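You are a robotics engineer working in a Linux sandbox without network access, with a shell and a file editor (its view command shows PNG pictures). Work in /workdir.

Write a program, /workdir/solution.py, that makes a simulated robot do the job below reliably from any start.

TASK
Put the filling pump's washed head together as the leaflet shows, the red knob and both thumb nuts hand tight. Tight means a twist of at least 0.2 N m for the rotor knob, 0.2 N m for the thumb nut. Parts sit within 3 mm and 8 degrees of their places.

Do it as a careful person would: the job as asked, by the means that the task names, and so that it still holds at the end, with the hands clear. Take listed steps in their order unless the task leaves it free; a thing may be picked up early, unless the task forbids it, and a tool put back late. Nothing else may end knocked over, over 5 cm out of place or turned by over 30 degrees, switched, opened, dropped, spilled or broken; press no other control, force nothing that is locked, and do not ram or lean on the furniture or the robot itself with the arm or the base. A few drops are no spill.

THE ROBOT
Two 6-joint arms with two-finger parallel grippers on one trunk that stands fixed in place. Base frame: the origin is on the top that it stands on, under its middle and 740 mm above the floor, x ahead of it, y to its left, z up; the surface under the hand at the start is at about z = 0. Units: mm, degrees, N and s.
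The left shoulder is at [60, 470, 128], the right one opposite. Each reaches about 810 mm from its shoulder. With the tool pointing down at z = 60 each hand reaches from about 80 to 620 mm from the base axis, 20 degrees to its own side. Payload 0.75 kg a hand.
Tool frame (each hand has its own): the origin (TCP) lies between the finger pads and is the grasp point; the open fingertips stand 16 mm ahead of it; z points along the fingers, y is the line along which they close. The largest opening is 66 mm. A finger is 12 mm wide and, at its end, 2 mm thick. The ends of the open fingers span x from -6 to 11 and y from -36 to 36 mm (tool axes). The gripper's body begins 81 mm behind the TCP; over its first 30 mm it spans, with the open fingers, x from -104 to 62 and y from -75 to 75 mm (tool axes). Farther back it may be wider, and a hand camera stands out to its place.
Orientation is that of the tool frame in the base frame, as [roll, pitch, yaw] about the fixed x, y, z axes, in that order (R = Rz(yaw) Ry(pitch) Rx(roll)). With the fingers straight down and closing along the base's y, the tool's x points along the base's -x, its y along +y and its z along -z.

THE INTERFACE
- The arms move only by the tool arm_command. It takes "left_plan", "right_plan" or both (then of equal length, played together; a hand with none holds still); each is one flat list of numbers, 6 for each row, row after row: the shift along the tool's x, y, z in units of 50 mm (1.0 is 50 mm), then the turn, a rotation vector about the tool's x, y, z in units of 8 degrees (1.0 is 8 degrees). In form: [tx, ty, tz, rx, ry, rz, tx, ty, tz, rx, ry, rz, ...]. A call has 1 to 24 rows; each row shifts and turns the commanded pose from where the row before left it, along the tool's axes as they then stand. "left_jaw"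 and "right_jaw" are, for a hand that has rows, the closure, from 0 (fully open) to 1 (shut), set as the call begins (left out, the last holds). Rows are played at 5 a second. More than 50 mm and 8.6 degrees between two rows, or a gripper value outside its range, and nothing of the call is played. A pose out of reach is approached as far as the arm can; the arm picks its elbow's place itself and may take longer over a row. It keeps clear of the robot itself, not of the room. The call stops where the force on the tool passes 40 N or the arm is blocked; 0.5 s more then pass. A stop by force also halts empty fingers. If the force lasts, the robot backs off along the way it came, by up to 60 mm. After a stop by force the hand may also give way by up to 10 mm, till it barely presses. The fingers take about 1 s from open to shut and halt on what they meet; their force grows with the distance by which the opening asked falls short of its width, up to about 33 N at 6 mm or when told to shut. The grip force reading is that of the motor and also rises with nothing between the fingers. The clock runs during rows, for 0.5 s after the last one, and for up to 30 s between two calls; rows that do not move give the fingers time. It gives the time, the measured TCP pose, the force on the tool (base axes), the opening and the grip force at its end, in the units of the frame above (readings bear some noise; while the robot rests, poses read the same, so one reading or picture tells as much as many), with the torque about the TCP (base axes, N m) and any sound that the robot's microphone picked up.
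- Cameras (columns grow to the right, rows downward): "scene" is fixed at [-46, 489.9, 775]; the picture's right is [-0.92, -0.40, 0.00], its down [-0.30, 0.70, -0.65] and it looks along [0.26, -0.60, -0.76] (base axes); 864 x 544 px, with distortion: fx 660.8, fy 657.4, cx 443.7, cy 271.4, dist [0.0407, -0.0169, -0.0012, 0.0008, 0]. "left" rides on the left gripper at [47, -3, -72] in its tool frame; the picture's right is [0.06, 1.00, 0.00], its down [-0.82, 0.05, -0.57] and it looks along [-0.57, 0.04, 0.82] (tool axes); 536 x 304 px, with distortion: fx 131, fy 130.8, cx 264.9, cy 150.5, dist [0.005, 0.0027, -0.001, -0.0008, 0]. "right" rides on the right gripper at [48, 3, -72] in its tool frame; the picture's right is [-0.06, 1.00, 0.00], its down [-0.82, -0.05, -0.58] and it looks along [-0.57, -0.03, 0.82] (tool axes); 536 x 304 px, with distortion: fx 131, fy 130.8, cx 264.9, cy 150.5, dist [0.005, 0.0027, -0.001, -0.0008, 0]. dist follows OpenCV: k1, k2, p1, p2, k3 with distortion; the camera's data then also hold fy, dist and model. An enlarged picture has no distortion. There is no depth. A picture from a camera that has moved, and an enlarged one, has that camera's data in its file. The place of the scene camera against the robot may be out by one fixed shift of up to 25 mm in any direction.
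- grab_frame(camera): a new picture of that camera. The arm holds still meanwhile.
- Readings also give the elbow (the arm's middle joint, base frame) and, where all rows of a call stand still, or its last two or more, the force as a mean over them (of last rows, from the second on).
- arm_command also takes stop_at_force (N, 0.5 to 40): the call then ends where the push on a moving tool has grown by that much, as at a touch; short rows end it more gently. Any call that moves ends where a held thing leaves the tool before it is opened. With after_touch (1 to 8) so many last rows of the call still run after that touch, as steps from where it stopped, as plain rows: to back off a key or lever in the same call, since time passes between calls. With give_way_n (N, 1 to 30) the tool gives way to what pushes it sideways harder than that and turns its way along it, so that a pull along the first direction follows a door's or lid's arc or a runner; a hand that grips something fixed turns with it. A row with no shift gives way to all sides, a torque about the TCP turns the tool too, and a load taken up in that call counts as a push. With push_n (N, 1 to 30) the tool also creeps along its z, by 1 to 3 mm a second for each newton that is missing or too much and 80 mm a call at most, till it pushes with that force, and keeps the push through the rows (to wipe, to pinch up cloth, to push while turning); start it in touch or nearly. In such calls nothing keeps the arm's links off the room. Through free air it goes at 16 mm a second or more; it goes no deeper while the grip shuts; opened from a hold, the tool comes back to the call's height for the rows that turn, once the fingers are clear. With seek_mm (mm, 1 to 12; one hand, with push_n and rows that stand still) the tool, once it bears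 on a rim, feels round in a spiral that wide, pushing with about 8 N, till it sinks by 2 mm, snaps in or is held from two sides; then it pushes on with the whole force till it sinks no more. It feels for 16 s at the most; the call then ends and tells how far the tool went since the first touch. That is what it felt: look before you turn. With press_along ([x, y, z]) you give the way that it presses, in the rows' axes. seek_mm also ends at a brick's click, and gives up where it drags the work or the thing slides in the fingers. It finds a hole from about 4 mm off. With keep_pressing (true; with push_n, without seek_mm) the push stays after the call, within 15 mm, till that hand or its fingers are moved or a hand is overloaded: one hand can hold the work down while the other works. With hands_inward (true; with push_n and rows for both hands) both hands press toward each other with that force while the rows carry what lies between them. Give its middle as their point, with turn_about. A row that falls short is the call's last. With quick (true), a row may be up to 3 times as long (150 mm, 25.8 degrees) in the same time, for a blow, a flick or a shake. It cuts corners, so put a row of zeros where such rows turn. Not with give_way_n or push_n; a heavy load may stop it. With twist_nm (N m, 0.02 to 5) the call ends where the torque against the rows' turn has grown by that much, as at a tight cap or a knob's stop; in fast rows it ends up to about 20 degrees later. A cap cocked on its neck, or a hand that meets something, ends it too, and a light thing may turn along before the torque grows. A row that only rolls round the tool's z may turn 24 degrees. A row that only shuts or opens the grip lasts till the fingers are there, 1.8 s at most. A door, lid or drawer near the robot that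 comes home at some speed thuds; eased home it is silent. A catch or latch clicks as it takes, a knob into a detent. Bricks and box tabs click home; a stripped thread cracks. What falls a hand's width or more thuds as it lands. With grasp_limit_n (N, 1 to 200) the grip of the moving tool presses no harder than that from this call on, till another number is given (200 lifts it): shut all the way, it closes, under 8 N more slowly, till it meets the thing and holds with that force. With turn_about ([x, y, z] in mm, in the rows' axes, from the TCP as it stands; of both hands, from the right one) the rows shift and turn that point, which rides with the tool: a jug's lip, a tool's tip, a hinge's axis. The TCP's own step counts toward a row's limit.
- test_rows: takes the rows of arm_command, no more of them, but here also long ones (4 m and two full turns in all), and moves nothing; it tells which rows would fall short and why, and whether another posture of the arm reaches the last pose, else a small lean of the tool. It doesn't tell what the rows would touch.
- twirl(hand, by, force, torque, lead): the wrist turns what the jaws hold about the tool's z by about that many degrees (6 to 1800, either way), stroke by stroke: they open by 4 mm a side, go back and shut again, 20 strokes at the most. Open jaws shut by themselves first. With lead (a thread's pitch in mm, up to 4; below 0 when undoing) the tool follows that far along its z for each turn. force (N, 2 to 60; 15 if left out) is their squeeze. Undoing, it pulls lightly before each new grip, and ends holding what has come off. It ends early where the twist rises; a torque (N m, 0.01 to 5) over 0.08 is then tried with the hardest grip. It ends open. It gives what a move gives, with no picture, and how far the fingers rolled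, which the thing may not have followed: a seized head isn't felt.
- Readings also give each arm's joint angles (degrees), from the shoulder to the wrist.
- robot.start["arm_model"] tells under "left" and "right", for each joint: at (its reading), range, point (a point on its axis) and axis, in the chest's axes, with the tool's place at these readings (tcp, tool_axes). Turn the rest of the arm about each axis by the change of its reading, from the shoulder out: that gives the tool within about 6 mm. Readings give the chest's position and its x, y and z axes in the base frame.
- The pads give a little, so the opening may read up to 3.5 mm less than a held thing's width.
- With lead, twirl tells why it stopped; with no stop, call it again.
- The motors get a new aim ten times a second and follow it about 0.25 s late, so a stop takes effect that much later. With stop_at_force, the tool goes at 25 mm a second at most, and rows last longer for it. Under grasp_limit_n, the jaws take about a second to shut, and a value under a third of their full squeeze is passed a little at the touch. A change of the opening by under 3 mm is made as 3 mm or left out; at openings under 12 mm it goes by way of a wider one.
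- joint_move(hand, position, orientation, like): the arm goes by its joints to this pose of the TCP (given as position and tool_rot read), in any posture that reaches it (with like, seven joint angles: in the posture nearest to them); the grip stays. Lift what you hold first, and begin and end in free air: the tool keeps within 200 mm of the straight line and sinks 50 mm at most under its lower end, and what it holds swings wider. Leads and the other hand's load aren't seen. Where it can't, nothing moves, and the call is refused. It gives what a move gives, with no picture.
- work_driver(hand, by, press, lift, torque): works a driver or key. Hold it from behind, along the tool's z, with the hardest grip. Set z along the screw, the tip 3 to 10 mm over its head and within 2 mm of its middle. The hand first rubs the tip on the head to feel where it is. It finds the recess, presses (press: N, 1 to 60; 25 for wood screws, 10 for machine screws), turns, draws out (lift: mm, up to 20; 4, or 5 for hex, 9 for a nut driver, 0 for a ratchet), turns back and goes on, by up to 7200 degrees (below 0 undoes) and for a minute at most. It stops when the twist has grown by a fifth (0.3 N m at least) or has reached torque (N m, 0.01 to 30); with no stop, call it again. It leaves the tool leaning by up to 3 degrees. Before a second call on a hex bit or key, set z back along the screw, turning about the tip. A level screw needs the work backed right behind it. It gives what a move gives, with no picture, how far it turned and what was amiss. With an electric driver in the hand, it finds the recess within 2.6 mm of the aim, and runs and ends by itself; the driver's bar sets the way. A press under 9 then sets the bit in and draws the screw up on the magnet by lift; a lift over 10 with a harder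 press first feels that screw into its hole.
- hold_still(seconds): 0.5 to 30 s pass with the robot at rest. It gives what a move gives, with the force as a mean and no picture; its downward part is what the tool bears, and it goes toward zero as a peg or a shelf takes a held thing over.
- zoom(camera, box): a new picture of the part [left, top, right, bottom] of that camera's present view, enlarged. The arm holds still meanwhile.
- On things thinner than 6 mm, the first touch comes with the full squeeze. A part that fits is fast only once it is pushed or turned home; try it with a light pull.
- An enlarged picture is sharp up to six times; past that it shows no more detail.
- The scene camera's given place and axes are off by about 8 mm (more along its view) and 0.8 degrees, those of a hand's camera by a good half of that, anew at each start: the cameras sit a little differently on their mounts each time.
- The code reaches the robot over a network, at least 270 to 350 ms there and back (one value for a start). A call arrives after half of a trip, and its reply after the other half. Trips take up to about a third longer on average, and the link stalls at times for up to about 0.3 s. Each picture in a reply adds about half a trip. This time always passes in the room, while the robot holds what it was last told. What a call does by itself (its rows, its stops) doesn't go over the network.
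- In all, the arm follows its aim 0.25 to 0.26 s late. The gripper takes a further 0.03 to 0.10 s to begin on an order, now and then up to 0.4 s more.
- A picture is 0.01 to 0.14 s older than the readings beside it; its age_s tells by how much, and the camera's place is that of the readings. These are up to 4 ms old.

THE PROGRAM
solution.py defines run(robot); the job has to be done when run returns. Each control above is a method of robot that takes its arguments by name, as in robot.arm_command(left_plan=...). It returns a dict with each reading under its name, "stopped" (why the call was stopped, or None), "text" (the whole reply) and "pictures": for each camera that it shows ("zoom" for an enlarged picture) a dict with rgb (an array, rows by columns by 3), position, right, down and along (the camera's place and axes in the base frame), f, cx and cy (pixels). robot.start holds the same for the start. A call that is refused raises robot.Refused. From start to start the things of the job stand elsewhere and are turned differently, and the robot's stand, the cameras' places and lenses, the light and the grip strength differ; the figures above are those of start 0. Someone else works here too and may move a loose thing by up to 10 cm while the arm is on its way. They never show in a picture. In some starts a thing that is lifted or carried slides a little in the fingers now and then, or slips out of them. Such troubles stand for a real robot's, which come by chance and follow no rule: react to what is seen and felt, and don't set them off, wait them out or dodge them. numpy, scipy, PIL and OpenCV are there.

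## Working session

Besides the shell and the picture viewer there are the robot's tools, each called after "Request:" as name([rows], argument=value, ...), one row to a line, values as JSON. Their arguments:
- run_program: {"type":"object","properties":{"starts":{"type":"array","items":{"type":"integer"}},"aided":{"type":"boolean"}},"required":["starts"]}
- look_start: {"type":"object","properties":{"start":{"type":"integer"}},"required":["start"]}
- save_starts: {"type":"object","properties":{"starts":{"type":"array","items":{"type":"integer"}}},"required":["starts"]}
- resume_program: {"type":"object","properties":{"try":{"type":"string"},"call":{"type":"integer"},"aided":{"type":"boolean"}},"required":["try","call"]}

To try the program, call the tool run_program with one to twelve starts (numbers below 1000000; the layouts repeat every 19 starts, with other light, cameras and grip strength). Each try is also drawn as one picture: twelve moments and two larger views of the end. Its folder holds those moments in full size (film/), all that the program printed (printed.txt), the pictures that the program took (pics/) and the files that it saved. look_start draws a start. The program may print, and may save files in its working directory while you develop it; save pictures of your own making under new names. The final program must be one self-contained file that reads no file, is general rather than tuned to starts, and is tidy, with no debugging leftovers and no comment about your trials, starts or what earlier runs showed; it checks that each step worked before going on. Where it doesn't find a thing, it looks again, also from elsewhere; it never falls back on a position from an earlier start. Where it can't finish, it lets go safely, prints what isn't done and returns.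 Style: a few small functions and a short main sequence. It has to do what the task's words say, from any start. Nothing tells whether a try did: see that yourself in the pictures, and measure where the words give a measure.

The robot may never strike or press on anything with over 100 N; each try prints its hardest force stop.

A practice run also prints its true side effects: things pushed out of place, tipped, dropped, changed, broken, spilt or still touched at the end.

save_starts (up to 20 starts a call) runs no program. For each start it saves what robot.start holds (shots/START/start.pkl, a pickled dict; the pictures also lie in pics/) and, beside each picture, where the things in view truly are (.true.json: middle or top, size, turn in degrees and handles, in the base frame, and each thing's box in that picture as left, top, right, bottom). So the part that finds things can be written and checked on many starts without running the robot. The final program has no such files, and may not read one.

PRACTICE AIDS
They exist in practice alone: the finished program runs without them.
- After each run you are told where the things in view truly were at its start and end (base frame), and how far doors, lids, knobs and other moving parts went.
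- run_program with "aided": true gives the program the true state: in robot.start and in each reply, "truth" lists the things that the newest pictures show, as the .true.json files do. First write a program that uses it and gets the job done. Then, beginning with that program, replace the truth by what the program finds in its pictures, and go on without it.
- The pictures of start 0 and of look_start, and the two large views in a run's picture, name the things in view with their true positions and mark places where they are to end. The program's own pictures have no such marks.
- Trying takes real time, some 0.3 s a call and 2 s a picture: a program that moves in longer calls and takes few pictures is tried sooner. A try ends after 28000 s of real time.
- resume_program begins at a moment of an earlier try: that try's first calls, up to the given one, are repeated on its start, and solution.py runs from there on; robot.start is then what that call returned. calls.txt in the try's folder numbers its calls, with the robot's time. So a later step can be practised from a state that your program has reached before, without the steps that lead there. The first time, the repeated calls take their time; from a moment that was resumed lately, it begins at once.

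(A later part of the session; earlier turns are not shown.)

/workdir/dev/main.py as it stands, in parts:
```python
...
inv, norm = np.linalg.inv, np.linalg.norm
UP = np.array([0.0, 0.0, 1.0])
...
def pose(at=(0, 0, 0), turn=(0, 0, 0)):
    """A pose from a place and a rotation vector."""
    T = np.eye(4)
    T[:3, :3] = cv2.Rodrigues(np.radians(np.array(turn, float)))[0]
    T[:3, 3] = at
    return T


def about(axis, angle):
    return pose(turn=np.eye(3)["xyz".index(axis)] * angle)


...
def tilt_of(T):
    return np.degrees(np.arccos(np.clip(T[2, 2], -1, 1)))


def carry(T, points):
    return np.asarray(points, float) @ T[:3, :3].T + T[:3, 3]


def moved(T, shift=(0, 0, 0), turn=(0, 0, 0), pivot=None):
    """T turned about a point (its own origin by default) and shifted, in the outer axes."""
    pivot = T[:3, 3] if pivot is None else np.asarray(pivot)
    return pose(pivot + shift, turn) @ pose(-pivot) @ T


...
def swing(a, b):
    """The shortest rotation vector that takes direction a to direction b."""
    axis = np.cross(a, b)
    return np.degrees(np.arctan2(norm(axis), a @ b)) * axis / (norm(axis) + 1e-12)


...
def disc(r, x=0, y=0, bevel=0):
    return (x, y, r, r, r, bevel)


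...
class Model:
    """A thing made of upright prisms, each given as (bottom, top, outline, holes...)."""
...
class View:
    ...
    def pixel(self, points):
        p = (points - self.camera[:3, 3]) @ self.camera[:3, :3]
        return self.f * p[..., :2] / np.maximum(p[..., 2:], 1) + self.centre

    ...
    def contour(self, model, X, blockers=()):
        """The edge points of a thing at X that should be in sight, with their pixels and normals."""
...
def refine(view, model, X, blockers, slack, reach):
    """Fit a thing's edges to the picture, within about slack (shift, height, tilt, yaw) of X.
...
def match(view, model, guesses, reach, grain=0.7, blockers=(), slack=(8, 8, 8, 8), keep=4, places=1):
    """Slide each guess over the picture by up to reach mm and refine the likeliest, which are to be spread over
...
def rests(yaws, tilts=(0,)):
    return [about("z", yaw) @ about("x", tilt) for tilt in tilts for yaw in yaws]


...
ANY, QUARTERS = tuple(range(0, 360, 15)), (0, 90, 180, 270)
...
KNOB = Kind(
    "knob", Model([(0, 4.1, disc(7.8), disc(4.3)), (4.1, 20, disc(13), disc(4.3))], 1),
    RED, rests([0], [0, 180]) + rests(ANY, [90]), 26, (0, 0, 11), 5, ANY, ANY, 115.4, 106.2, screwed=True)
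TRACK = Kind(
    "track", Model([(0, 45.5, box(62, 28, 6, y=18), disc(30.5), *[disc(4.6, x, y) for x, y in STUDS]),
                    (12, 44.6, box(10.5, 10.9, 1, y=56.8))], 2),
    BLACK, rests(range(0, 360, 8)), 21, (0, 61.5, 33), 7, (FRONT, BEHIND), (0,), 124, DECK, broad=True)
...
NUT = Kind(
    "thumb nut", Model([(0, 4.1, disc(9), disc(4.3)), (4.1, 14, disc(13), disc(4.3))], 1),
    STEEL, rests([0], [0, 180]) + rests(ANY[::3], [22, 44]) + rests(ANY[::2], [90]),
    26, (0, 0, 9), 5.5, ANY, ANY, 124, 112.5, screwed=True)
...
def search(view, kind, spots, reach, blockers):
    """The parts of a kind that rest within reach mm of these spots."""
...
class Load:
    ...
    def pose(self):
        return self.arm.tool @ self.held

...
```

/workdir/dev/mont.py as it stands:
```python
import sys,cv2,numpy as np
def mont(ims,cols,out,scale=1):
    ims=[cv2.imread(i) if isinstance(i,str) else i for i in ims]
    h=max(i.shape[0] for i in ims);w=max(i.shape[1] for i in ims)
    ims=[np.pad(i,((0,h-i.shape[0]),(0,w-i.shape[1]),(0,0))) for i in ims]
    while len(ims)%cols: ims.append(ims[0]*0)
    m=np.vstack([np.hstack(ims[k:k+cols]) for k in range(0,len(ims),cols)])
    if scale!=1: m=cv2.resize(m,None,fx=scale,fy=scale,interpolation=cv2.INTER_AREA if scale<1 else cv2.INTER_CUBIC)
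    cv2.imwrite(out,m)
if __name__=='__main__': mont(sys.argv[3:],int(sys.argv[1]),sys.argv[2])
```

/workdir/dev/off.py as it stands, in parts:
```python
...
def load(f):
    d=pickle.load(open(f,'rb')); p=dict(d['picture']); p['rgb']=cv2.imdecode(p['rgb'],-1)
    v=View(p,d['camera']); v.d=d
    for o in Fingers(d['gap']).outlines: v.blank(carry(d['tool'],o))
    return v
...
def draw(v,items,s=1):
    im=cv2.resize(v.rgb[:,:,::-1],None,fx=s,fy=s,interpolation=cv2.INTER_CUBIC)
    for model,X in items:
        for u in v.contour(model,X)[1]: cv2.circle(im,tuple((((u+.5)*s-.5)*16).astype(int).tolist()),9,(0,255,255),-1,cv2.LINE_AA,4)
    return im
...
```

```bash
cd /workdir/dev; cat > even2.py <<'E'
import pickle,numpy as np
R=pickle.load(open('/tmp/r29.pkl','rb'))+pickle.load(open('/tmp/r28.pkl','rb'))
F={'close':lambda r:r['close'],'s':lambda r:r['s'],'lo':lambda r:r['lo'],'al':lambda r:r['al'],'minbin':lambda r:min(r['bins']),'geo':lambda r:np.sqrt(max(r['lo'],0)*r['hi']),'lo*shown':lambda r:r['lo']*r['shown'],'minbin*shown':lambda r:min(r['bins'])*r['shown']}
for k in ('thumb nut','roller','knob','rotor','disc','track','cover'):
    for name,f in F.items():
        t=sorted(round(100*f(r)) for r in R if r['kind']==k and r['true']); fa=sorted(round(100*f(r)) for r in R if r['kind']==k and not r['true'])
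        print(k,name,'T',len(t),t[:12],'F',len(fa),fa[-12:])
print()
for r in R:
    if r['kind']=='thumb nut' and r['true'] and r['tilt']>60: print(r['file'][14:],r['wide'],r['close'],*[f"{k} {r[k]:.2f}" for k in ('s','lo','hi','al','shown')],np.round(r['bins'],2),r['n'],r['tilt'])
E
python3 even2.py
```

```text
thumb nut close T 124 [37, 38, 40, 42, 42, 46, 46, 46, 47, 48, 48, 50] F 518 [61, 62, 63, 64, 64, 68, 70, 71, 71, 73, 74, 76]
thumb nut s T 124 [35, 38, 39, 40, 43, 44, 45, 46, 46, 48, 48, 48] F 518 [62, 63, 65, 66, 67, 67, 70, 70, 71, 73, 76, 77]
thumb nut lo T 124 [18, 29, 32, 36, 37, 38, 40, 40, 42, 42, 45, 45] F 518 [40, 40, 41, 41, 41, 42, 42, 42, 43, 44, 45, 46]
thumb nut al T 124 [26, 29, 30, 36, 37, 40, 40, 40, 41, 41, 41, 42] F 518 [60, 61, 62, 64, 64, 66, 67, 68, 68, 71, 75, 76]
thumb nut minbin T 124 [0, 0, 0, 0, 0, 6, 15, 19, 23, 23, 27, 29] F 518 [33, 33, 34, 35, 36, 36, 36, 36, 37, 37, 37, 40]
thumb nut geo T 124 [32, 35, 35, 38, 39, 44, 44, 44, 45, 46, 47, 48] F 518 [45, 45, 46, 46, 47, 48, 49, 50, 50, 52, 53, 54]
thumb nut lo*shown T 124 [18, 29, 30, 30, 31, 33, 34, 34, 36, 36, 37, 38] F 518 [40, 40, 41, 41, 41, 42, 42, 42, 43, 44, 45, 46]
thumb nut minbin*shown T 124 [0, 0, 0, 0, 0, 6, 15, 19, 23, 23, 26, 27] F 518 [33, 33, 34, 35, 36, 36, 36, 36, 37, 37, 37, 40]
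roller close T 133 [57, 58, 59, 62, 62, 63, 63, 63, 64, 67, 68, 69] F 127 [48, 48, 49, 49, 49, 49, 49, 49, 50, 50, 51, 51]
roller s T 133 [56, 61, 62, 63, 64, 64, 65, 66, 67, 67, 68, 68] F 127 [47, 47, 47, 47, 48, 48, 48, 49, 50, 50, 51, 53]
roller lo T 133 [46, 53, 54, 55, 55, 57, 60, 61, 62, 63, 64, 64] F 127 [43, 44, 44, 44, 44, 45, 45, 46, 46, 47, 49, 51]
roller al T 133 [54, 56, 59, 60, 61, 61, 62, 63, 63, 64, 64, 65] F 127 [43, 43, 44, 44, 44, 44, 45, 45, 46, 46, 46, 48]
roller minbin T 133 [0, 0, 0, 0, 0, 0, 0, 0, 0, 0, 4, 4] F 127 [9, 11, 11, 12, 13, 14, 14, 17, 18, 25, 31, 32]
roller geo T 133 [56, 57, 62, 63, 65, 65, 66, 66, 67, 67, 68, 68] F 127 [47, 47, 47, 47, 49, 49, 49, 50, 50, 50, 51, 53]
roller lo*shown T 133 [26, 53, 54, 55, 55, 57, 60, 61, 61, 62, 62, 62] F 127 [42, 43, 44, 44, 44, 44, 45, 45, 46, 46, 49, 51]
roller minbin*shown T 133 [0, 0, 0, 0, 0, 0, 0, 0, 0, 0, 4, 4] F 127 [9, 11, 11, 12, 13, 14, 14, 17, 18, 25, 31, 32]
knob close T 72 [47, 49, 50, 51, 51, 51, 56, 57, 58, 58, 59, 60] F 1 [49]
knob s T 72 [47, 51, 54, 54, 56, 56, 57, 58, 58, 58, 59, 59] F 1 [56]
knob lo T 72 [39, 42, 43, 43, 45, 45, 47, 51, 51, 52, 53, 55] F 1 [49]
knob al T 72 [42, 46, 50, 50, 50, 52, 52, 54, 54, 54, 54, 54] F 1 [50]
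knob minbin T 72 [0, 0, 0, 0, 9, 11, 11, 13, 18, 20, 21, 26] F 1 [44]
knob geo T 72 [49, 51, 52, 52, 54, 54, 55, 56, 57, 57, 58, 59] F 1 [54]
knob lo*shown T 72 [38, 39, 40, 43, 43, 45, 45, 47, 51, 51, 52, 53] F 1 [49]
knob minbin*shown T 72 [0, 0, 0, 0, 9, 11, 11, 13, 18, 20, 21, 25] F 1 [44]
rotor close T 62 [40, 43, 58, 64, 67, 67, 68, 69, 69, 69, 69, 69] F 16 [37, 38, 38, 38, 38, 38, 40, 42, 42, 44, 45, 45]
rotor s T 62 [41, 51, 58, 65, 66, 67, 67, 68, 69, 69, 69, 69] F 16 [37, 38, 38, 38, 38, 39, 41, 41, 42, 43, 45, 46]
rotor lo T 62 [41, 51, 54, 62, 62, 64, 64, 65, 65, 65, 65, 66] F 16 [33, 33, 34, 35, 35, 35, 36, 37, 39, 42, 45, 45]
rotor al T 62 [36, 46, 54, 58, 59, 61, 63, 63, 64, 64, 64, 64] F 16 [34, 34, 35, 35, 35, 35, 38, 38, 38, 39, 39, 41]
rotor minbin T 62 [39, 45, 51, 52, 56, 60, 61, 61, 61, 61, 61, 61] F 16 [28, 28, 28, 29, 30, 30, 30, 31, 34, 35, 36, 41]
rotor geo T 62 [42, 51, 58, 65, 67, 67, 68, 68, 69, 69, 70, 70] F 16 [38, 38, 38, 38, 38, 39, 41, 41, 42, 43, 45, 46]
rotor lo*shown T 62 [41, 51, 54, 62, 62, 63, 64, 64, 65, 65, 65, 65] F 16 [32, 33, 33, 34, 35, 35, 36, 37, 39, 42, 45, 45]
rotor minbin*shown T 62 [39, 45, 51, 52, 56, 60, 61, 61, 61, 61, 61, 61] F 16 [28, 28, 28, 29, 29, 30, 30, 30, 31, 35, 36, 41]
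disc close T 32 [65, 78, 79, 79, 80, 80, 82, 82, 83, 83, 86, 86] F 70 [53, 53, 53, 56, 56, 56, 56, 56, 56, 57, 58, 58]
disc s T 32 [65, 78, 79, 79, 80, 80, 81, 82, 83, 83, 85, 86] F 70 [53, 53, 54, 56, 56, 56, 56, 56, 56, 57, 57, 58]
disc lo T 32 [64, 74, 75, 77, 78, 78, 79, 80, 82, 82, 83, 83] F 70 [51, 51, 52, 53, 54, 54, 54, 55, 55, 56, 56, 56]
disc al T 32 [61, 75, 77, 77, 78, 78, 79, 80, 81, 81, 82, 83] F 70 [48, 48, 49, 50, 51, 51, 51, 51, 52, 52, 52, 53]
disc minbin T 32 [60, 62, 71, 73, 74, 74, 74, 75, 75, 77, 78, 78] F 70 [48, 48, 48, 49, 51, 51, 51, 53, 53, 53, 54, 54]
disc geo T 32 [65, 77, 79, 80, 80, 80, 81, 82, 83, 83, 85, 86] F 70 [53, 54, 54, 56, 56, 56, 56, 56, 56, 57, 57, 58]
disc lo*shown T 32 [64, 68, 70, 70, 77, 78, 79, 80, 81, 82, 82, 83] F 70 [51, 51, 52, 53, 54, 54, 54, 55, 55, 56, 56, 56]
disc minbin*shown T 32 [59, 60, 64, 66, 72, 73, 74, 74, 75, 77, 78, 78] F 70 [48, 48, 48, 49, 51, 51, 51, 53, 53, 53, 54, 54]
track close T 56 [64, 67, 68, 68, 69, 69, 69, 69, 71, 71, 72, 72] F 1 [44]
track s T 56 [64, 66, 68, 68, 68, 68, 69, 69, 71, 71, 72, 72] F 1 [44]
track lo T 56 [58, 61, 62, 62, 62, 62, 64, 65, 65, 66, 66, 67] F 1 [30]
track al T 56 [60, 63, 66, 66, 66, 66, 66, 67, 68, 68, 69, 69] F 1 [41]
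track minbin T 56 [52, 52, 52, 52, 55, 55, 55, 55, 58, 58, 59, 61] F 1 [5]
track geo T 56 [63, 66, 67, 68, 68, 68, 69, 70, 70, 71, 72, 72] F 1 [40]
track lo*shown T 56 [26, 29, 30, 30, 49, 58, 58, 59, 60, 62, 62, 62] F 1 [21]
track minbin*shown T 56 [23, 29, 29, 30, 41, 42, 49, 52, 54, 54, 55, 55] F 1 [4]
cover close T 56 [59, 60, 62, 64, 65, 67, 68, 69, 71, 71, 72, 73] F 0 []
cover s T 56 [59, 60, 62, 62, 64, 64, 68, 69, 69, 69, 71, 72] F 0 []
cover lo T 56 [54, 56, 59, 59, 62, 62, 63, 63, 64, 67, 68, 69] F 0 []
cover al T 56 [57, 58, 58, 61, 63, 63, 65, 66, 67, 67, 68, 69] F 0 []
cover minbin T 56 [45, 47, 47, 48, 48, 55, 56, 59, 59, 59, 60, 60] F 0 []
cover geo T 56 [60, 62, 62, 63, 64, 65, 68, 68, 69, 70, 70, 72] F 0 []
cover lo*shown T 56 [42, 44, 45, 46, 47, 48, 49, 49, 50, 52, 52, 54] F 0 []
cover minbin*shown T 56 [34, 36, 37, 38, 39, 41, 43, 46, 46, 47, 50, 50] F 0 []

029_start0/v119.pkl 0.56 0.52 s 0.53 lo 0.46 hi 0.58 al 0.46 shown 1.00 [0.52 0.29 0.65 0.52] 173 89.6
029_start0/v165.pkl 0.55 0.5 s 0.51 lo 0.49 hi 0.55 al 0.43 shown 1.00 [0.49 0.39 0.62 0.47] 168 90.4
029_start10/v060.pkl 0.54 0.4 s 0.48 lo 0.18 hi 0.57 al 0.40 shown 1.00 [0.18 0.   0.58 0.  ] 113 80.8
029_start13/v058.pkl 0.63 0.54 s 0.52 lo 0.46 hi 0.56 al 0.45 shown 1.00 [0.52 0.48 0.3  0.58] 179 92.1
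029_start13/v060.pkl 0.5 0.46 s 0.46 lo 0.38 hi 0.51 al 0.41 shown 1.00 [0.56 0.4  0.23 0.44] 213 89.1
029_start13/v065.pkl 0.54 0.53 s 0.55 lo 0.55 hi 0.57 al 0.49 shown 0.62 [0.21 0.6  0.   0.55] 71 87.6
029_start13/v102.pkl 0.59 0.56 s 0.55 lo 0.50 hi 0.57 al 0.46 shown 1.00 [0.51 0.52 0.31 0.61] 179 92.1
029_start13/v114.pkl 0.64 0.63 s 0.63 lo 0.57 hi 0.65 al 0.54 shown 1.00 [0.62 0.57 0.41 0.66] 150 89.5
029_start13/v120.pkl 0.53 0.47 s 0.45 lo 0.40 hi 0.49 al 0.40 shown 1.00 [0.44 0.54 0.39 0.31] 162 89.4
029_start13/v126.pkl 0.52 0.54 s 0.53 lo 0.53 hi 0.57 al 0.48 shown 0.64 [0.31 0.6  0.   0.53] 74 87.0
029_start13/v139.pkl 0.57 0.42 s 0.40 lo 0.29 hi 0.44 al 0.36 shown 1.00 [0.3  0.06 0.45 0.21] 148 88.7
029_start13/v146.pkl 0.58 0.53 s 0.52 lo 0.46 hi 0.56 al 0.45 shown 1.00 [0.57 0.47 0.3  0.53] 179 91.3
029_start13/v149.pkl 0.53 0.5 s 0.48 lo 0.45 hi 0.52 al 0.42 shown 1.00 [0.46 0.55 0.41 0.41] 171 89.8
029_start3/v068.pkl 0.56 0.51 s 0.51 lo 0.48 hi 0.55 al 0.44 shown 1.00 [0.53 0.31 0.76 0.19] 163 88.6
029_start3/v141.pkl 0.72 0.52 s 0.52 lo 0.50 hi 0.56 al 0.45 shown 1.00 [0.54 0.27 0.78 0.29] 159 88.5
029_start3/v163.pkl 0.53 0.48 s 0.43 lo 0.40 hi 0.49 al 0.37 shown 1.00 [0.64 0.39 0.43 0.23] 146 88.9
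029_start3/v164.pkl 0.53 0.61 s 0.62 lo 0.56 hi 0.66 al 0.55 shown 1.00 [0.43 0.63 0.59 0.76] 141 90.1
029_start6/v070.pkl 0.55 0.48 s 0.48 lo 0.42 hi 0.50 al 0.41 shown 1.00 [0.52 0.47 0.4  0.37] 182 87.0
029_start7/v059.pkl 0.66 0.62 s 0.63 lo 0.60 hi 0.72 al 0.58 shown 1.00 [0.   0.8  0.22 0.63] 127 90.6
029_start7/v088.pkl 0.48 0.46 s 0.46 lo 0.45 hi 0.48 al 0.41 shown 1.00 [0.36 0.53 0.47 0.44] 155 89.1
029_start7/v094.pkl 0.65 0.61 s 0.61 lo 0.58 hi 0.70 al 0.54 shown 1.00 [0.29 0.73 0.15 0.62] 140 90.6
029_start7/v135.pkl 0.57 0.58 s 0.55 lo 0.51 hi 0.56 al 0.51 shown 1.00 [0.56 0.   0.57 0.02] 96 89.4
029_start7/v136.pkl 0.57 0.46 s 0.44 lo 0.42 hi 0.46 al 0.40 shown 1.00 [0.41 0.42 0.38 0.55] 143 88.1
```

```bash
cd /workdir; for s in 13 3 7; do echo "#### $s"; awk '/CHECKPOINT nut2/{f=1} /CHECKPOINT nob /{f=0} f' runs/029_start$s/log.txt | grep -E 'plan|TROUBLE|pick|LOST|RECOV|held' | cut -c1-170 | head -40; done; cd dev; python3 - <<'E'
import pickle,numpy as np
from off import *
R=pickle.load(open('/tmp/r29.pkl','rb'))+pickle.load(open('/tmp/r28.pkl','rb'))
Fa=sorted([r for r in R if r['kind']=='thumb nut' and not r['true']],key=lambda r:-r['lo'])[:20]
ims=[]
for r in Fa:
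    print(r['file'][14:],r['wide'],r['close'],round(r['lo'],2),r['p'],r['tilt'])
    v=load(r['file']); im=draw(v,[(NUT.model,r['X'])]); c=v.pixel(r['p']).astype(int)
    im=cv2.copyMakeBorder(im,100,100,100,100,0); ims.append(im[c[1]:c[1]+200,c[0]:c[0]+200])
cv2.imwrite('/tmp/a.png',np.vstack([np.hstack(ims[i:i+7]+[ims[0]*0]*(7-len(ims[i:i+7]))) for i in (0,7,14)]))
E
```

```text
#### 13
  TROUBLE the thumb nut is out of reach
  plan left  70 34.8 [388.9 304.2  13. ]
  TROUBLE the thumb nut isn't where it was
  TROUBLE no thumb nut was found
   LOST thumb nut [([163.0, 148.0, 18.0], 90, -145.0), ([79.0, 160.0, 13.0], 0, -169.0)]
#### 3
  plan left  20 4.9 final
  TROUBLE the thumb nut isn't where it was
  plan left  90 13.1 [367.  310.2  13. ]
  plan left  60 17.0 [171.1   6.5  62.5]
  plan left  60 18.5 [171.1   6.5  62.5]
  pick [269.9  81.6  18.9] 90 truth ([271.0, 87.0, 18.0], 90, -159.0)
    held [-1.2 -0.3  0.3] [-0.3  1.1 -0.1] 24.6
    held [-1.3 -0.3  0.1] [ 0.6 -1.  -0.1] 24.6
  plan right  0 0.0 final
  plan right  0 24.4 final
  plan right  0 11.7 final
  pick [168.6   6.9  63.6] 1 truth ([175.0, 7.0, 69.0], 180, -8.0)
    held [-0.1  0.1 -1.2] [-0.4 -2.2  0.1] 24.9
   RECOVERED thumb nut [([176.0, 6.0, 101.0], 180, -8.0), ([214.0, 93.0, 13.0], 0, 85.0)]
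    held [-0.1  0.1 -1.2] [-0.5 -2.2  0.1] 24.9
#### 7
  plan left  80 37.0 [391.3 306.9  13. ]
  TROUBLE the thumb nut isn't where it was
  plan left  120 65.3 [391.3 306.9  13. ]
  plan left  100 59.6 [392.  310.5  13. ]
  plan left  70 48.7 [388.9 304.2  13. ]
  pick [248.4 121.6  17.7] 88 truth ([250.0, 124.0, 18.0], 90, -117.0)
    held [ 2.8  0.2 -0.1] [-0.1 -3.4  0.3] 23.0
    held [ 2.5  0.1 -0.3] [-0.  -3.3  0.3] 23.0
  plan left  40 14.3 [ 166.  -105.5   62.5]
  plan left  40 13.1 [ 166.  -105.5   62.5]
  pick [386.6 310.9  11.9] 89 truth ([388.0, 312.0, 12.0], 90, -147.0)
    held [1.1 0.1 0.7] [ 1.4 -0.3  0.2] 23.0
    held [ 0.4  0.3 -2.3] [2.5 4.2 0.3] 23.0
  plan right  0 0.0 final
  plan right  0 6.7 final
  pick [ 166.2 -103.6   64.8] 1 truth ([168.0, -103.0, 69.0], 180, 52.0)
    held [-0.1 -0.  -1.6] [ 0.7  0.2 -0.3] 24.5
   RECOVERED thumb nut [([117.0, 229.0, 10.0], 32, 154.0), ([166.0, -103.0, 101.0], 180, 53.0)]
    held [-0.1  0.1 -1.5] [-1.6 -0.5 -0.3] 24.5
028_start63/v020.pkl 0.51 0.51 0.46 [ 275.2 -172.4   10.6] 84.9
028_start60/v030.pkl 0.52 0.52 0.45 [ 120.5 -266.5   17.6] 98.7
028_start56/v015.pkl 0.48 0.49 0.44 [ 325.9 -197.8   18. ] 91.1
029_start3/v090.pkl 0.48 0.45 0.43 [ 116.  -268.9   12.7] 83.8
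029_start3/v093.pkl 0.72 0.51 0.42 [112.4 211.   23.6] 61.1
029_start13/v079.pkl 0.55 0.43 0.42 [130.2 276.   28.4] 114.7
029_start10/v022.pkl 0.51 0.47 0.42 [ 174.9 -217.3   22.5] 83.0
028_start69/v046.pkl 0.5 0.4 0.41 [259.2 198.8   6.5] 174.7
028_start62/v023.pkl 0.53 0.53 0.41 [ 114.3 -260.1   19.3] 92.2
027_start50/v044.pkl 0.53 0.4 0.41 [260.4 199.3   5.4] 172.3
028_start67/v031.pkl 0.55 0.47 0.4 [ 172.4 -218.4   19.1] 106.7
029_start0/v140.pkl 0.49 0.43 0.4 [120.4 170.9  19. ] 73.2
027_start53/v045.pkl 0.52 0.39 0.4 [150.4 183.5   4.3] 171.9
029_start6/v027.pkl 0.55 0.43 0.39 [  94.6 -212.     7.7] 90.8
029_start3/v031.pkl 0.51 0.48 0.39 [ 115.8 -268.4   14.3] 83.1
029_start2/v029.pkl 0.53 0.49 0.39 [ 128.4 -220.2   20.5] 99.5
028_start57/v050.pkl 0.51 0.39 0.38 [210.1 188.5   4.4] 176.3
027_start55/v016.pkl 0.56 0.48 0.38 [ 296.9 -314.5   22.9] 91.2
028_start61/v048.pkl 0.55 0.4 0.38 [344.7 216.8   9.7] 85.1
029_start7/v034.pkl 0.56 0.39 0.37 [336.7 212.   -1. ] 168.4
```

View /tmp/a.png

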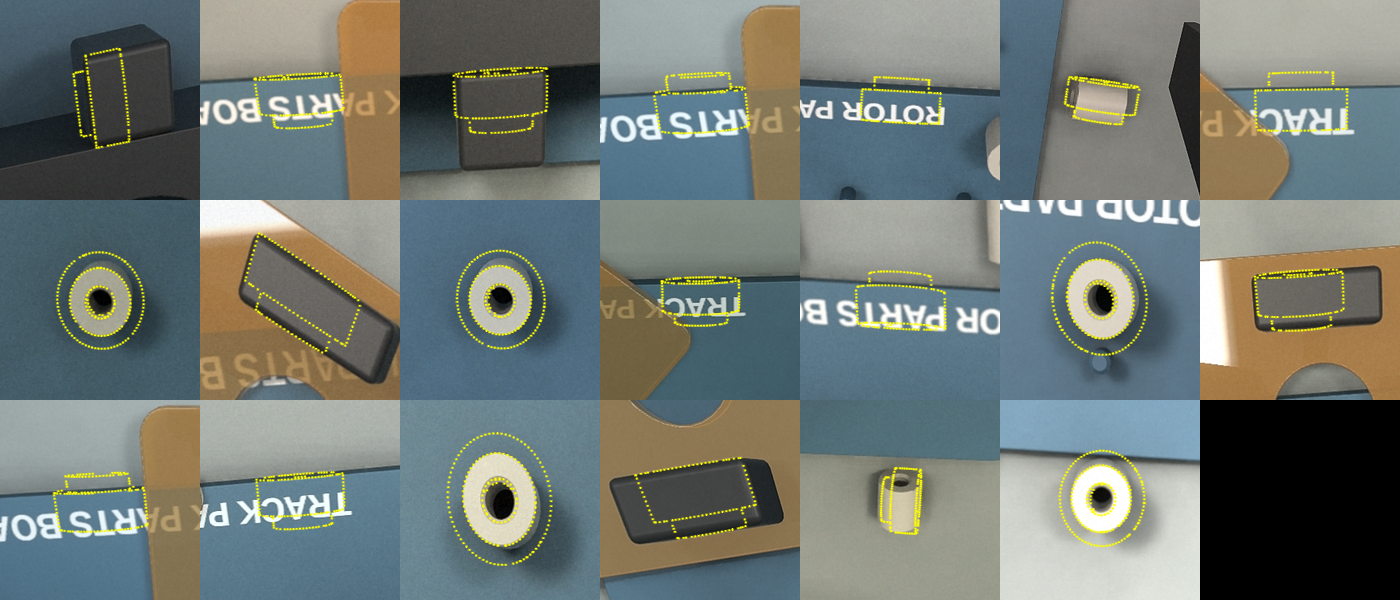

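```bash
cd /workdir; for s in 3 7; do echo "#### $s"; awk '/CHECKPOINT nut2/{f=1} /CHECKPOINT nob /{f=0} f' runs/029_start$s/log.txt | grep -v '^  #' | grep -v INSP | tail -22 | cut -c1-120; done
```

```text
#### 3
    v160 NUT 0.41 n108 at [ 310.3 -122.3   86. ] tilt 87.7 yaw -94.3
  plan left  90 13.1 [367.  310.2  13. ]
    v163 NUT 0.48 n129 at [269.7  79.8  15.9] tilt 88.9 yaw 20.2
  plan left  60 17.0 [171.1   6.5  62.5]
    v164 NUT 0.61 n145 at [269.9  81.6  18.9] tilt 90.1 yaw 22.7
  plan left  60 18.5 [171.1   6.5  62.5]
  pick [269.9  81.6  18.9] 90 truth ([271.0, 87.0, 18.0], 90, -159.0)
    v165 NUT 0.62 n119 at [272.8  83.8  49.8] tilt 88.8 yaw -90.0
    held [-1.2 -0.3  0.3] [-0.3  1.1 -0.1] 24.6
    v166 NUT 0.63 n117 at [169.9   7.1  84.1] tilt 2.5 yaw 56.6
    held [-1.3 -0.3  0.1] [ 0.6 -1.  -0.1] 24.6
  plan right  0 0.0 final
    v167 NUT 0.65 n105 at [170.7   8.2  62.8] tilt 1.4 yaw 56.6
  plan right  0 24.4 final
    v168 NUT 0.77 n109 at [168.6   6.9  63.6] tilt 0.6 yaw 55.7
  plan right  0 11.7 final
  pick [168.6   6.9  63.6] 1 truth ([175.0, 7.0, 69.0], 180, -8.0)
    v169 NUT 0.66 n109 at [170.9   6.   96.6] tilt 1.4 yaw 55.5
    held [-0.1  0.1 -1.2] [-0.4 -2.2  0.1] 24.9
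   RECOVERED thumb nut [([176.0, 6.0, 101.0], 180, -8.0), ([214.0, 93.0, 13.0], 0, 85.0)]
    v170 NUT 0.64 n114 at [171.1   6.1  84.7] tilt 0.9 yaw 55.7
    held [-0.1  0.1 -1.2] [-0.5 -2.2  0.1] 24.9
#### 7
    BIGMISS left [-6.2 -6.5  4.5]
    v137 NUT 0.63 n99 at [248.9 124.   50.8] tilt 90.9 yaw 172.6
    held [ 2.8  0.2 -0.1] [-0.1 -3.4  0.3] 23.0
    v138 NUT 0.61 n101 at [382.3 310.   31.2] tilt 90.1 yaw 42.1
    held [ 2.5  0.1 -0.3] [-0.  -3.3  0.3] 23.0
  plan left  40 14.3 [ 166.  -105.5   62.5]
    v139 NUT 0.60 n160 at [386.6 310.9  11.9] tilt 89.2 yaw -56.0
  plan left  40 13.1 [ 166.  -105.5   62.5]
  pick [386.6 310.9  11.9] 89 truth ([388.0, 312.0, 12.0], 90, -147.0)
    v140 NUT 0.56 n98 at [387.  313.6  45.4] tilt 89.4 yaw -40.4
    held [1.1 0.1 0.7] [ 1.4 -0.3  0.2] 23.0
    v141 NUT 0.62 n96 at [ 166.6 -105.5   88.4] tilt 4.8 yaw 120.7
    held [ 0.4  0.3 -2.3] [2.5 4.2 0.3] 23.0
  plan right  0 0.0 final
    v142 NUT 0.55 n147 at [ 166.2 -103.6   64.8] tilt 1.3 yaw 120.4
  plan right  0 6.7 final
  pick [ 166.2 -103.6   64.8] 1 truth ([168.0, -103.0, 69.0], 180, 52.0)
    v143 NUT 0.64 n118 at [ 164.9 -103.1   96.6] tilt 2.2 yaw 120.5
    held [-0.1 -0.  -1.6] [ 0.7  0.2 -0.3] 24.5
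   RECOVERED thumb nut [([117.0, 229.0, 10.0], 32, 154.0), ([166.0, -103.0, 101.0], 180, 53.0)]
    v144 NUT 0.62 n120 at [ 166.4 -105.5   83.1] tilt 1.3 yaw 120.4
    held [-0.1  0.1 -1.5] [-1.6 -0.5 -0.3] 24.5
```

```bash
cd /workdir; python3 - <<'E'
import sys; sys.path.insert(0,'dev')
from off import *
ims=[]
for s,ns in ((3,(163,164,165,167,168,169)),(7,(135,136,137,139,142,143))):
    for n in ns:
        v=load(f'runs/029_start{s}/v{n:03}.pkl'); ims.append(v.rgb[:,:,::-1])
cv2.imwrite('/tmp/a.png',np.vstack([np.hstack(ims[i:i+3]) for i in (0,3,6,9)]))
E
```

```text
(no output)
```

View /tmp/a.png

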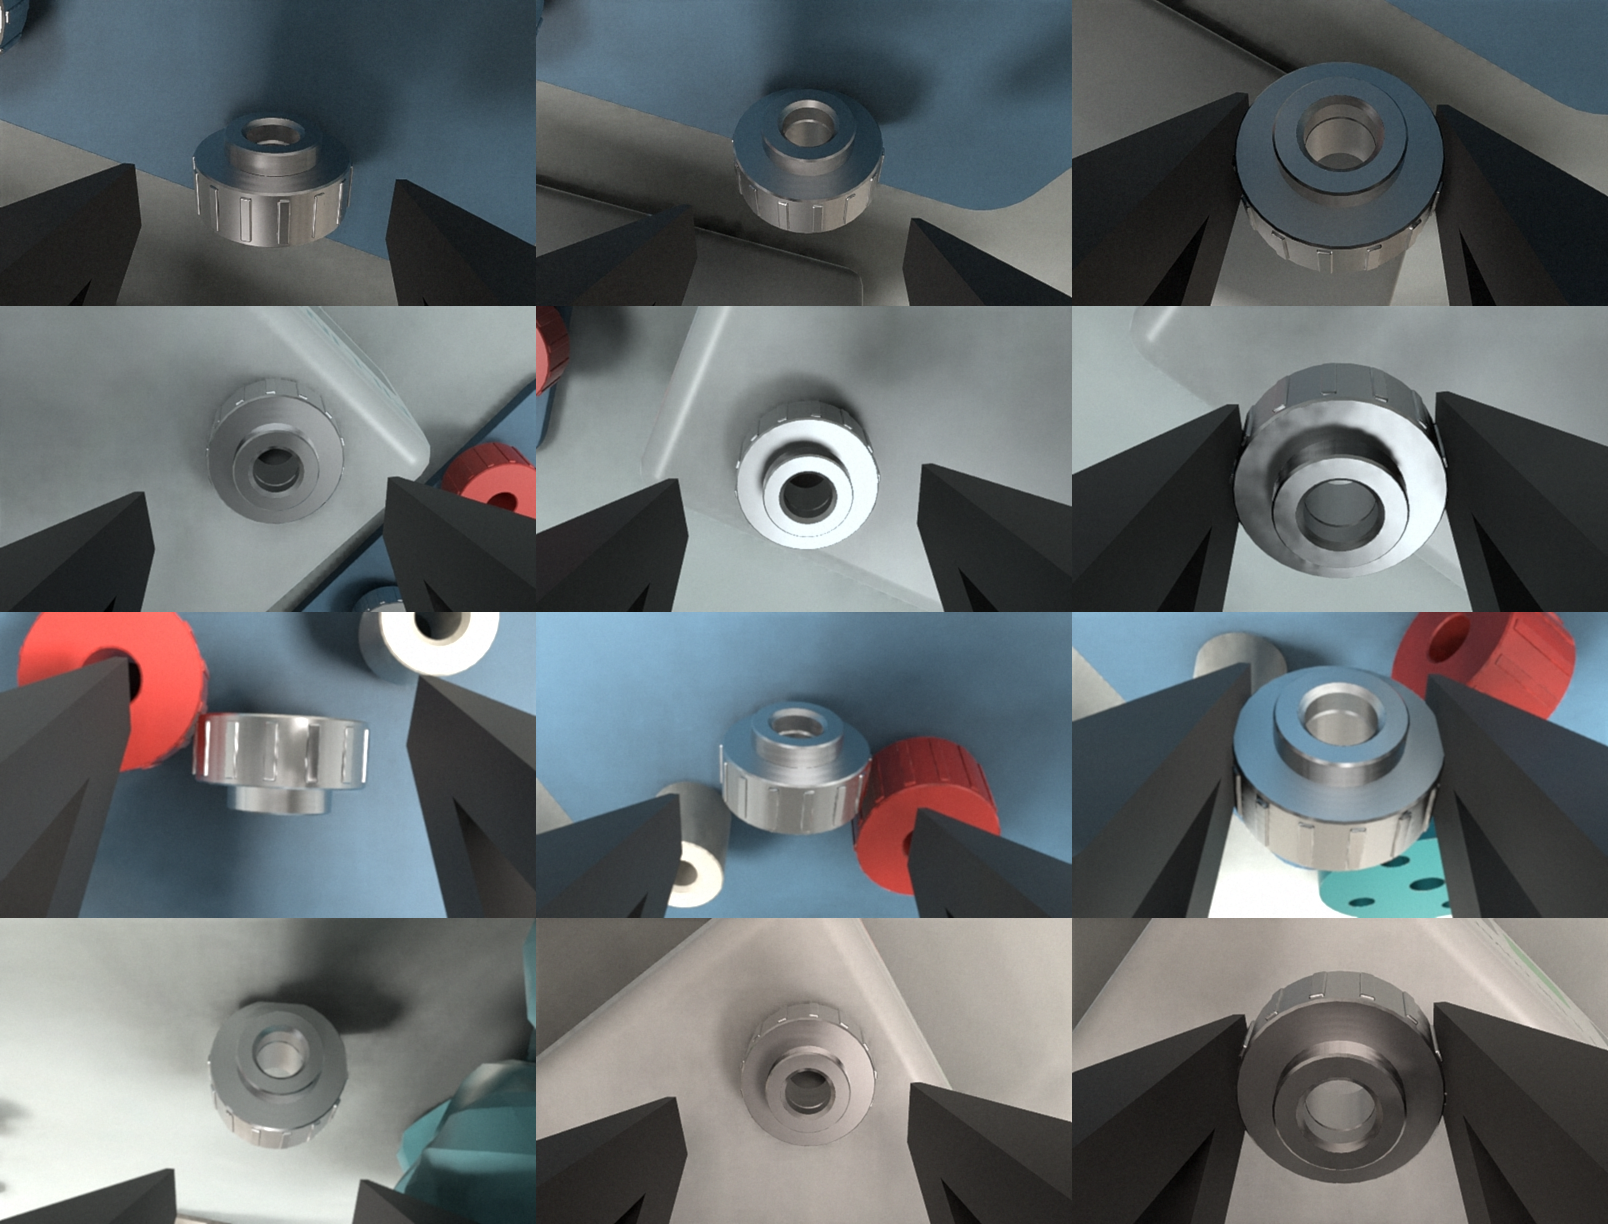

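```bash
cd /workdir/dev; cat > flip.py <<'E'
from off import *
import re
K={'NUT':NUT,'KNOB':KNOB,'TRACK':TRACK}
R=[]
for d in sorted(sum((glob.glob(f'/workdir/runs/{r}_start*') for r in sys.argv[2:]),[])):
    L=open(d+'/log.txt').read().split('\n'); L=[l for l in L if not l.startswith('  #')]
    for i,l in enumerate(L[:-3]):
        m=re.match(r'    v(\d+) (\w+) (\S+) n(\d+) at \[(.*?)\] tilt (\S+) yaw (\S+)',l)
        if not m or m[2] not in K: continue
        nxt=L[i+1]+L[i+2]
        what='approach' if re.search('^  plan',L[i+1]) or (L[i+1].startswith('    INSP') and re.search('^  plan',L[i+2]) and 'travel' ) else 'held' if L[i+1].startswith('    held') else 'check' if 'CHECK ' in L[i+1] else 'other'
        if what not in('approach',): continue
        kind=K[m[2]]; p=np.array(m[5].split(),float); v=load(f'{d}/v{int(m[1]):03}.pkl')
        if norm(v.d['tool'][:3,3]-p)>90: continue
        tilt,yaw=float(m[6]),float(m[7])
        G=[pose(p,UP*yaw)@about('x',sg*tilt)@pose(-kind.model.middle) for sg in (1,-1)]
        if tilt<50 or tilt>130: G+=[moved(pose(p,UP*yaw),turn=tilt*np.array([np.cos(a),np.sin(a),0]))@pose(-kind.model.middle) for a in np.arange(12)*np.pi/6]
        X,sc=max((refine(v,kind.model,X,[],(3,3,8,8),(7,5,3,3)) for X in G),key=lambda f:f[1])
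        if sc<0.4: continue
        F=moved(pose(),turn=(0,180,0),pivot=kind.hold if kind.screwed else kind.model.middle)
        leans = [(0, 0, 0), swing(X[:3, 2], UP)] + [18 * T[:3, 0] for T in rests(QUARTERS)]
        G=[moved(X, UP * z, lean, carry(X,kind.model.middle)) for z in (-4, 0, 4) for lean in leans]
        out=[]
        for e in (pose(),F):
            Y,s=match(v,kind.model,[g@e for g in G],15,0.6,[],(5,5,12,12),keep=8)[0]
            out.append((s,len(v.contour(kind.model,Y)[0]),tilt_of(Y)))
        R.append(dict(file=f'{d[14:]}/v{int(m[1]):03}',kind=kind.name,out=out,tilt=tilt,p=p))
pickle.dump(R,open(sys.argv[1],'wb')); print(len(R))
E
export OMP_NUM_THREADS=1; (time python3 flip.py /tmp/f29.pkl 029 026) & (time python3 flip.py /tmp/f28.pkl 028 027); wait
python3 - <<'E'
import pickle,numpy as np
R=pickle.load(open('/tmp/f29.pkl','rb'))+pickle.load(open('/tmp/f28.pkl','rb'))
for k in ('thumb nut','knob','track'):
    Q=[r for r in R if r['kind']==k]
    for r in Q: r['e']=[(s-0.3)*n for s,n,_ in r['out']]; r['ratio']=r['e'][1]/r['e'][0]
    Q.sort(key=lambda r:-r['ratio']); print(k,len(Q))
    for r in Q[:22]: print('  ',r['file'],r['tilt'],[(round(s,2),n,round(t)) for s,n,t in r['out']],round(r['ratio'],2))
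E
```

```text
96
118
thumb nut 94
   029_start7/v136 88.1 [(np.float64(0.44), 142, 91), (np.float64(0.44), 192, 92)] 1.31
   029_start10/v079 1.0 [(np.float64(0.56), 156, 0), (np.float64(0.53), 226, 179)] 1.26
   026_start38/v455 81.3 [(np.float64(0.45), 82, 77), (np.float64(0.46), 99, 104)] 1.23
   029_start10/v075 1.8 [(np.float64(0.51), 153, 2), (np.float64(0.47), 221, 179)] 1.14
   029_start10/v078 2.1 [(np.float64(0.58), 153, 2), (np.float64(0.51), 227, 179)] 1.11
   029_start7/v142 1.3 [(np.float64(0.55), 149, 1), (np.float64(0.47), 228, 178)] 1.06
   029_start3/v163 88.9 [(np.float64(0.46), 147, 91), (np.float64(0.41), 178, 87)] 0.81
   026_start38/v156 2.8 [(np.float64(0.7), 124, 2), (np.float64(0.52), 179, 172)] 0.81
   029_start3/v168 0.6 [(np.float64(0.6), 153, 1), (np.float64(0.46), 224, 179)] 0.77
   026_start49/v154 1.1 [(np.float64(0.73), 132, 1), (np.float64(0.55), 172, 170)] 0.76
   028_start61/v167 31.4 [(np.float64(0.66), 122, 31), (np.float64(0.48), 182, 151)] 0.76
   026_start49/v171 11.5 [(np.float64(0.59), 140, 8), (np.float64(0.48), 174, 161)] 0.75
   028_start61/v150 27.4 [(np.float64(0.68), 122, 27), (np.float64(0.49), 178, 151)] 0.74
   029_start2/v063 4.5 [(np.float64(0.65), 129, 1), (np.float64(0.49), 176, 176)] 0.74
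   029_start0/v053 2.5 [(np.float64(0.61), 123, 1), (np.float64(0.44), 197, 177)] 0.74
   028_start68/v151 3.6 [(np.float64(0.66), 138, 4), (np.float64(0.49), 190, 173)] 0.73
   028_start57/v157 2.1 [(np.float64(0.64), 127, 1), (np.float64(0.47), 180, 174)] 0.71
   026_start43/v144 40.8 [(np.float64(0.69), 123, 41), (np.float64(0.49), 176, 137)] 0.71
   029_start2/v064 3.9 [(np.float64(0.65), 126, 1), (np.float64(0.47), 180, 174)] 0.71
   028_start64/v138 10.6 [(np.float64(0.68), 120, 1), (np.float64(0.48), 177, 176)] 0.71
   028_start62/v147 38.6 [(np.float64(0.62), 128, 39), (np.float64(0.46), 183, 147)] 0.71
   029_start3/v059 2.3 [(np.float64(0.66), 153, 2), (np.float64(0.47), 224, 178)] 0.7
knob 71
   029_start1/v077 0.4 [(np.float64(0.63), 155, 0), (np.float64(0.68), 221, 179)] 1.66
   029_start1/v070 90.2 [(np.float64(0.55), 144, 90), (np.float64(0.58), 194, 90)] 1.51
   029_start1/v076 3.4 [(np.float64(0.62), 152, 1), (np.float64(0.6), 215, 179)] 1.31
   026_start40/v112 88.9 [(np.float64(0.7), 113, 90), (np.float64(0.77), 109, 90)] 1.15
   026_start41/v133 2.1 [(np.float64(0.67), 146, 1), (np.float64(0.5), 220, 179)] 0.8
   027_start59/v118 89.9 [(np.float64(0.72), 105, 89), (np.float64(0.61), 105, 89)] 0.75
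   029_start0/v204 90.1 [(np.float64(0.58), 107, 87), (np.float64(0.51), 106, 90)] 0.74
   029_start2/v067 90.0 [(np.float64(0.72), 107, 90), (np.float64(0.61), 106, 89)] 0.73
   026_start42/v117 1.0 [(np.float64(0.81), 144, 1), (np.float64(0.54), 219, 179)] 0.72
   027_start50/v112 90.7 [(np.float64(0.7), 148, 89), (np.float64(0.5), 216, 91)] 0.72
   029_start0/v205 89.7 [(np.float64(0.67), 150, 90), (np.float64(0.48), 222, 90)] 0.71
   029_start7/v159 90.2 [(np.float64(0.69), 149, 90), (np.float64(0.48), 222, 90)] 0.7
   026_start47/v115 1.3 [(np.float64(0.71), 151, 0), (np.float64(0.5), 216, 179)] 0.7
   028_start69/v110 89.4 [(np.float64(0.59), 124, 90), (np.float64(0.53), 106, 92)] 0.69
   029_start1/v069 91.2 [(np.float64(0.6), 150, 91), (np.float64(0.44), 224, 89)] 0.69
   029_start2/v074 1.4 [(np.float64(0.69), 146, 1), (np.float64(0.48), 223, 179)] 0.68
   028_start57/v120 1.2 [(np.float64(0.73), 149, 1), (np.float64(0.49), 223, 179)] 0.67
   027_start55/v106 1.9 [(np.float64(0.73), 146, 1), (np.float64(0.49), 224, 179)] 0.67
   027_start39/v108 1.0 [(np.float64(0.7), 153, 0), (np.float64(0.48), 221, 180)] 0.67
   026_start38/v119 1.1 [(np.float64(0.78), 150, 1), (np.float64(0.51), 223, 179)] 0.66
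   028_start60/v107 1.2 [(np.float64(0.7), 145, 1), (np.float64(0.47), 225, 179)] 0.65
   029_start1/v063 0.8 [(np.float64(0.7), 151, 1), (np.float64(0.48), 221, 179)] 0.65
track 49
   029_start3/v195 0.5 [(np.float64(0.73), 273, 1), (np.float64(0.8), 269, 180)] 1.15
   029_start7/v235 5.0 [(np.float64(0.64), 185, 5), (np.float64(0.69), 186, 175)] 1.14
   026_start44/v129 0.1 [(np.float64(0.77), 283, 0), (np.float64(0.77), 279, 180)] 0.99
   028_start68/v133 0.6 [(np.float64(0.8), 307, 1), (np.float64(0.79), 305, 179)] 0.96
   028_start66/v119 4.3 [(np.float64(0.77), 284, 4), (np.float64(0.75), 281, 176)] 0.95
   029_start2/v084 0.6 [(np.float64(0.78), 306, 1), (np.float64(0.77), 302, 179)] 0.95
   029_start13/v195 0.3 [(np.float64(0.78), 268, 0), (np.float64(0.77), 260, 180)] 0.95
   029_start2/v088 0.5 [(np.float64(0.68), 299, 0), (np.float64(0.67), 296, 179)] 0.95
   028_start67/v137 0.4 [(np.float64(0.75), 305, 0), (np.float64(0.73), 300, 179)] 0.94
   026_start42/v134 0.3 [(np.float64(0.8), 309, 0), (np.float64(0.78), 305, 180)] 0.94
   028_start61/v132 0.1 [(np.float64(0.81), 282, 0), (np.float64(0.78), 279, 180)] 0.94
   026_start47/v132 4.0 [(np.float64(0.8), 254, 4), (np.float64(0.77), 254, 176)] 0.94
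   029_start10/v100 0.4 [(np.float64(0.76), 306, 0), (np.float64(0.74), 302, 180)] 0.93
   028_start56/v133 0.5 [(np.float64(0.79), 326, 0), (np.float64(0.76), 323, 180)] 0.93
   027_start55/v125 0.7 [(np.float64(0.76), 288, 1), (np.float64(0.74), 283, 179)] 0.93
   028_start57/v139 0.1 [(np.float64(0.75), 258, 0), (np.float64(0.72), 255, 180)] 0.93
   029_start6/v223 0.1 [(np.float64(0.76), 309, 0), (np.float64(0.74), 304, 180)] 0.93
   028_start69/v131 0.2 [(np.float64(0.76), 280, 0), (np.float64(0.73), 276, 180)] 0.93
   029_start7/v224 0.3 [(np.float64(0.8), 277, 0), (np.float64(0.77), 274, 180)] 0.92
   026_start38/v136 0.4 [(np.float64(0.76), 265, 0), (np.float64(0.73), 261, 180)] 0.91
   028_start63/v132 0.1 [(np.float64(0.74), 280, 0), (np.float64(0.71), 275, 180)] 0.91
   028_start62/v129 0.4 [(np.float64(0.77), 327, 0), (np.float64(0.73), 321, 180)] 0.91
real	0m17.092s
user	0m16.730s
sys	0m0.146s

real	0m20.060s
user	0m19.732s
sys	0m0.164s
```

```bash
cd /workdir/dev; cat > hub.py <<'E'
from off import *
import re
def posed(d,n,kind):
    l=[l for l in open(f'/workdir/runs/{d}/log.txt') if l.startswith(f'    v{n} ')][-1]
    m=re.match(r'    v(\d+) (\w+) (\S+) n(\d+) at \[(.*?)\] tilt (\S+) yaw (\S+)',l)
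    p=np.array(m[5].split(),float); v=load(f'/workdir/runs/{d}/v{n:03}.pkl'); tilt,yaw=float(m[6]),float(m[7])
    G=[pose(p,UP*yaw)@about('x',sg*tilt)@pose(-kind.model.middle) for sg in (1,-1)]
    return v,max((refine(v,kind.model,X,[],(3,3,8,8),(7,5,3,3)) for X in G),key=lambda f:f[1])[0]
S=[('029_start3',n) for n in (163,164,165,167,168,169)]+[('029_start7',n) for n in (136,137,139,142,143)]+[('029_start10',n) for n in (75,78,79)]
F=moved(pose(),turn=(0,180,0),pivot=NUT.hold)
D=[(v,X@F) for v,X in (posed(d,n,NUT) for d,n in S)]
def best(v,model,X): return match(v,model,[moved(X,UP*z) for z in (-4,0,4,8)],6,0.6,[],(5,5,12,12),keep=4)[0]
if __name__=='__main__':
  for r,h,hole,hole2,top in [(9,4.1,4.3,4.3,14),(7.8,4.1,4.3,4.3,14),(7.8,4.1,5,4.3,14),(7.8,4.1,5.3,4.3,14),(7.8,3.5,5,4.3,14),(7.8,4.7,5,4.3,14),(8.1,4.1,5,4.3,14),(7.5,4.1,5,4.3,14),(7.8,4.1,5,4.3,13.5),(7.8,4.1,5,4.3,14.5)]:
    M=Model([(0,h,disc(r),disc(hole)),(h,top,disc(13),disc(hole2))],1)
    s=[best(v,M,X)[1] for v,X in D]; print(r,h,hole,top,np.round(np.array(s)*100).astype(int),round(np.mean(s),3))
  M=Model([(0,4.1,disc(7.8),disc(5)),(4.1,14,disc(13),disc(4.3))],1)
  ims=[draw(v,[(M,best(v,M,X)[0])],2)[50:550,270:800] for v,X in [D[i] for i in (0,2,4,5,7,10)]]
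  cv2.imwrite('/tmp/a.png',np.vstack([np.hstack(ims[i:i+3]) for i in (0,3)]))
E
python3 hub.py
```

```text
9 4.1 4.3 14 [40 42 24 41 46 40 42 22 19 47 43 46 49 53] 0.396
7.8 4.1 4.3 14 [54 57 24 61 63 56 51 19 24 63 60 57 64 60] 0.509
7.8 4.1 5 14 [56 59 24 55 61 50 56 19 24 54 56 50 53 53] 0.477
7.8 4.1 5.3 14 [59 60 24 55 63 57 61 19 24 52 58 48 50 56] 0.49
7.8 3.5 5 14 [48 47 23 48 61 55 44 20 25 49 55 48 49 50] 0.445
7.8 4.7 5 14 [45 57 24 58 56 58 55 21 25 53 64 53 56 58] 0.489
8.1 4.1 5 14 [54 54 19 56 63 59 50 19 24 54 63 52 58 60] 0.489
7.5 4.1 5 14 [51 49 26 50 53 41 53 20 23 45 48 43 48 48] 0.427
7.8 4.1 5 13.5 [49 59 22 56 60 50 55 18 26 54 55 52 53 53] 0.471
7.8 4.1 5 14.5 [56 57 24 54 62 53 50 20 26 51 57 49 53 53] 0.475
```

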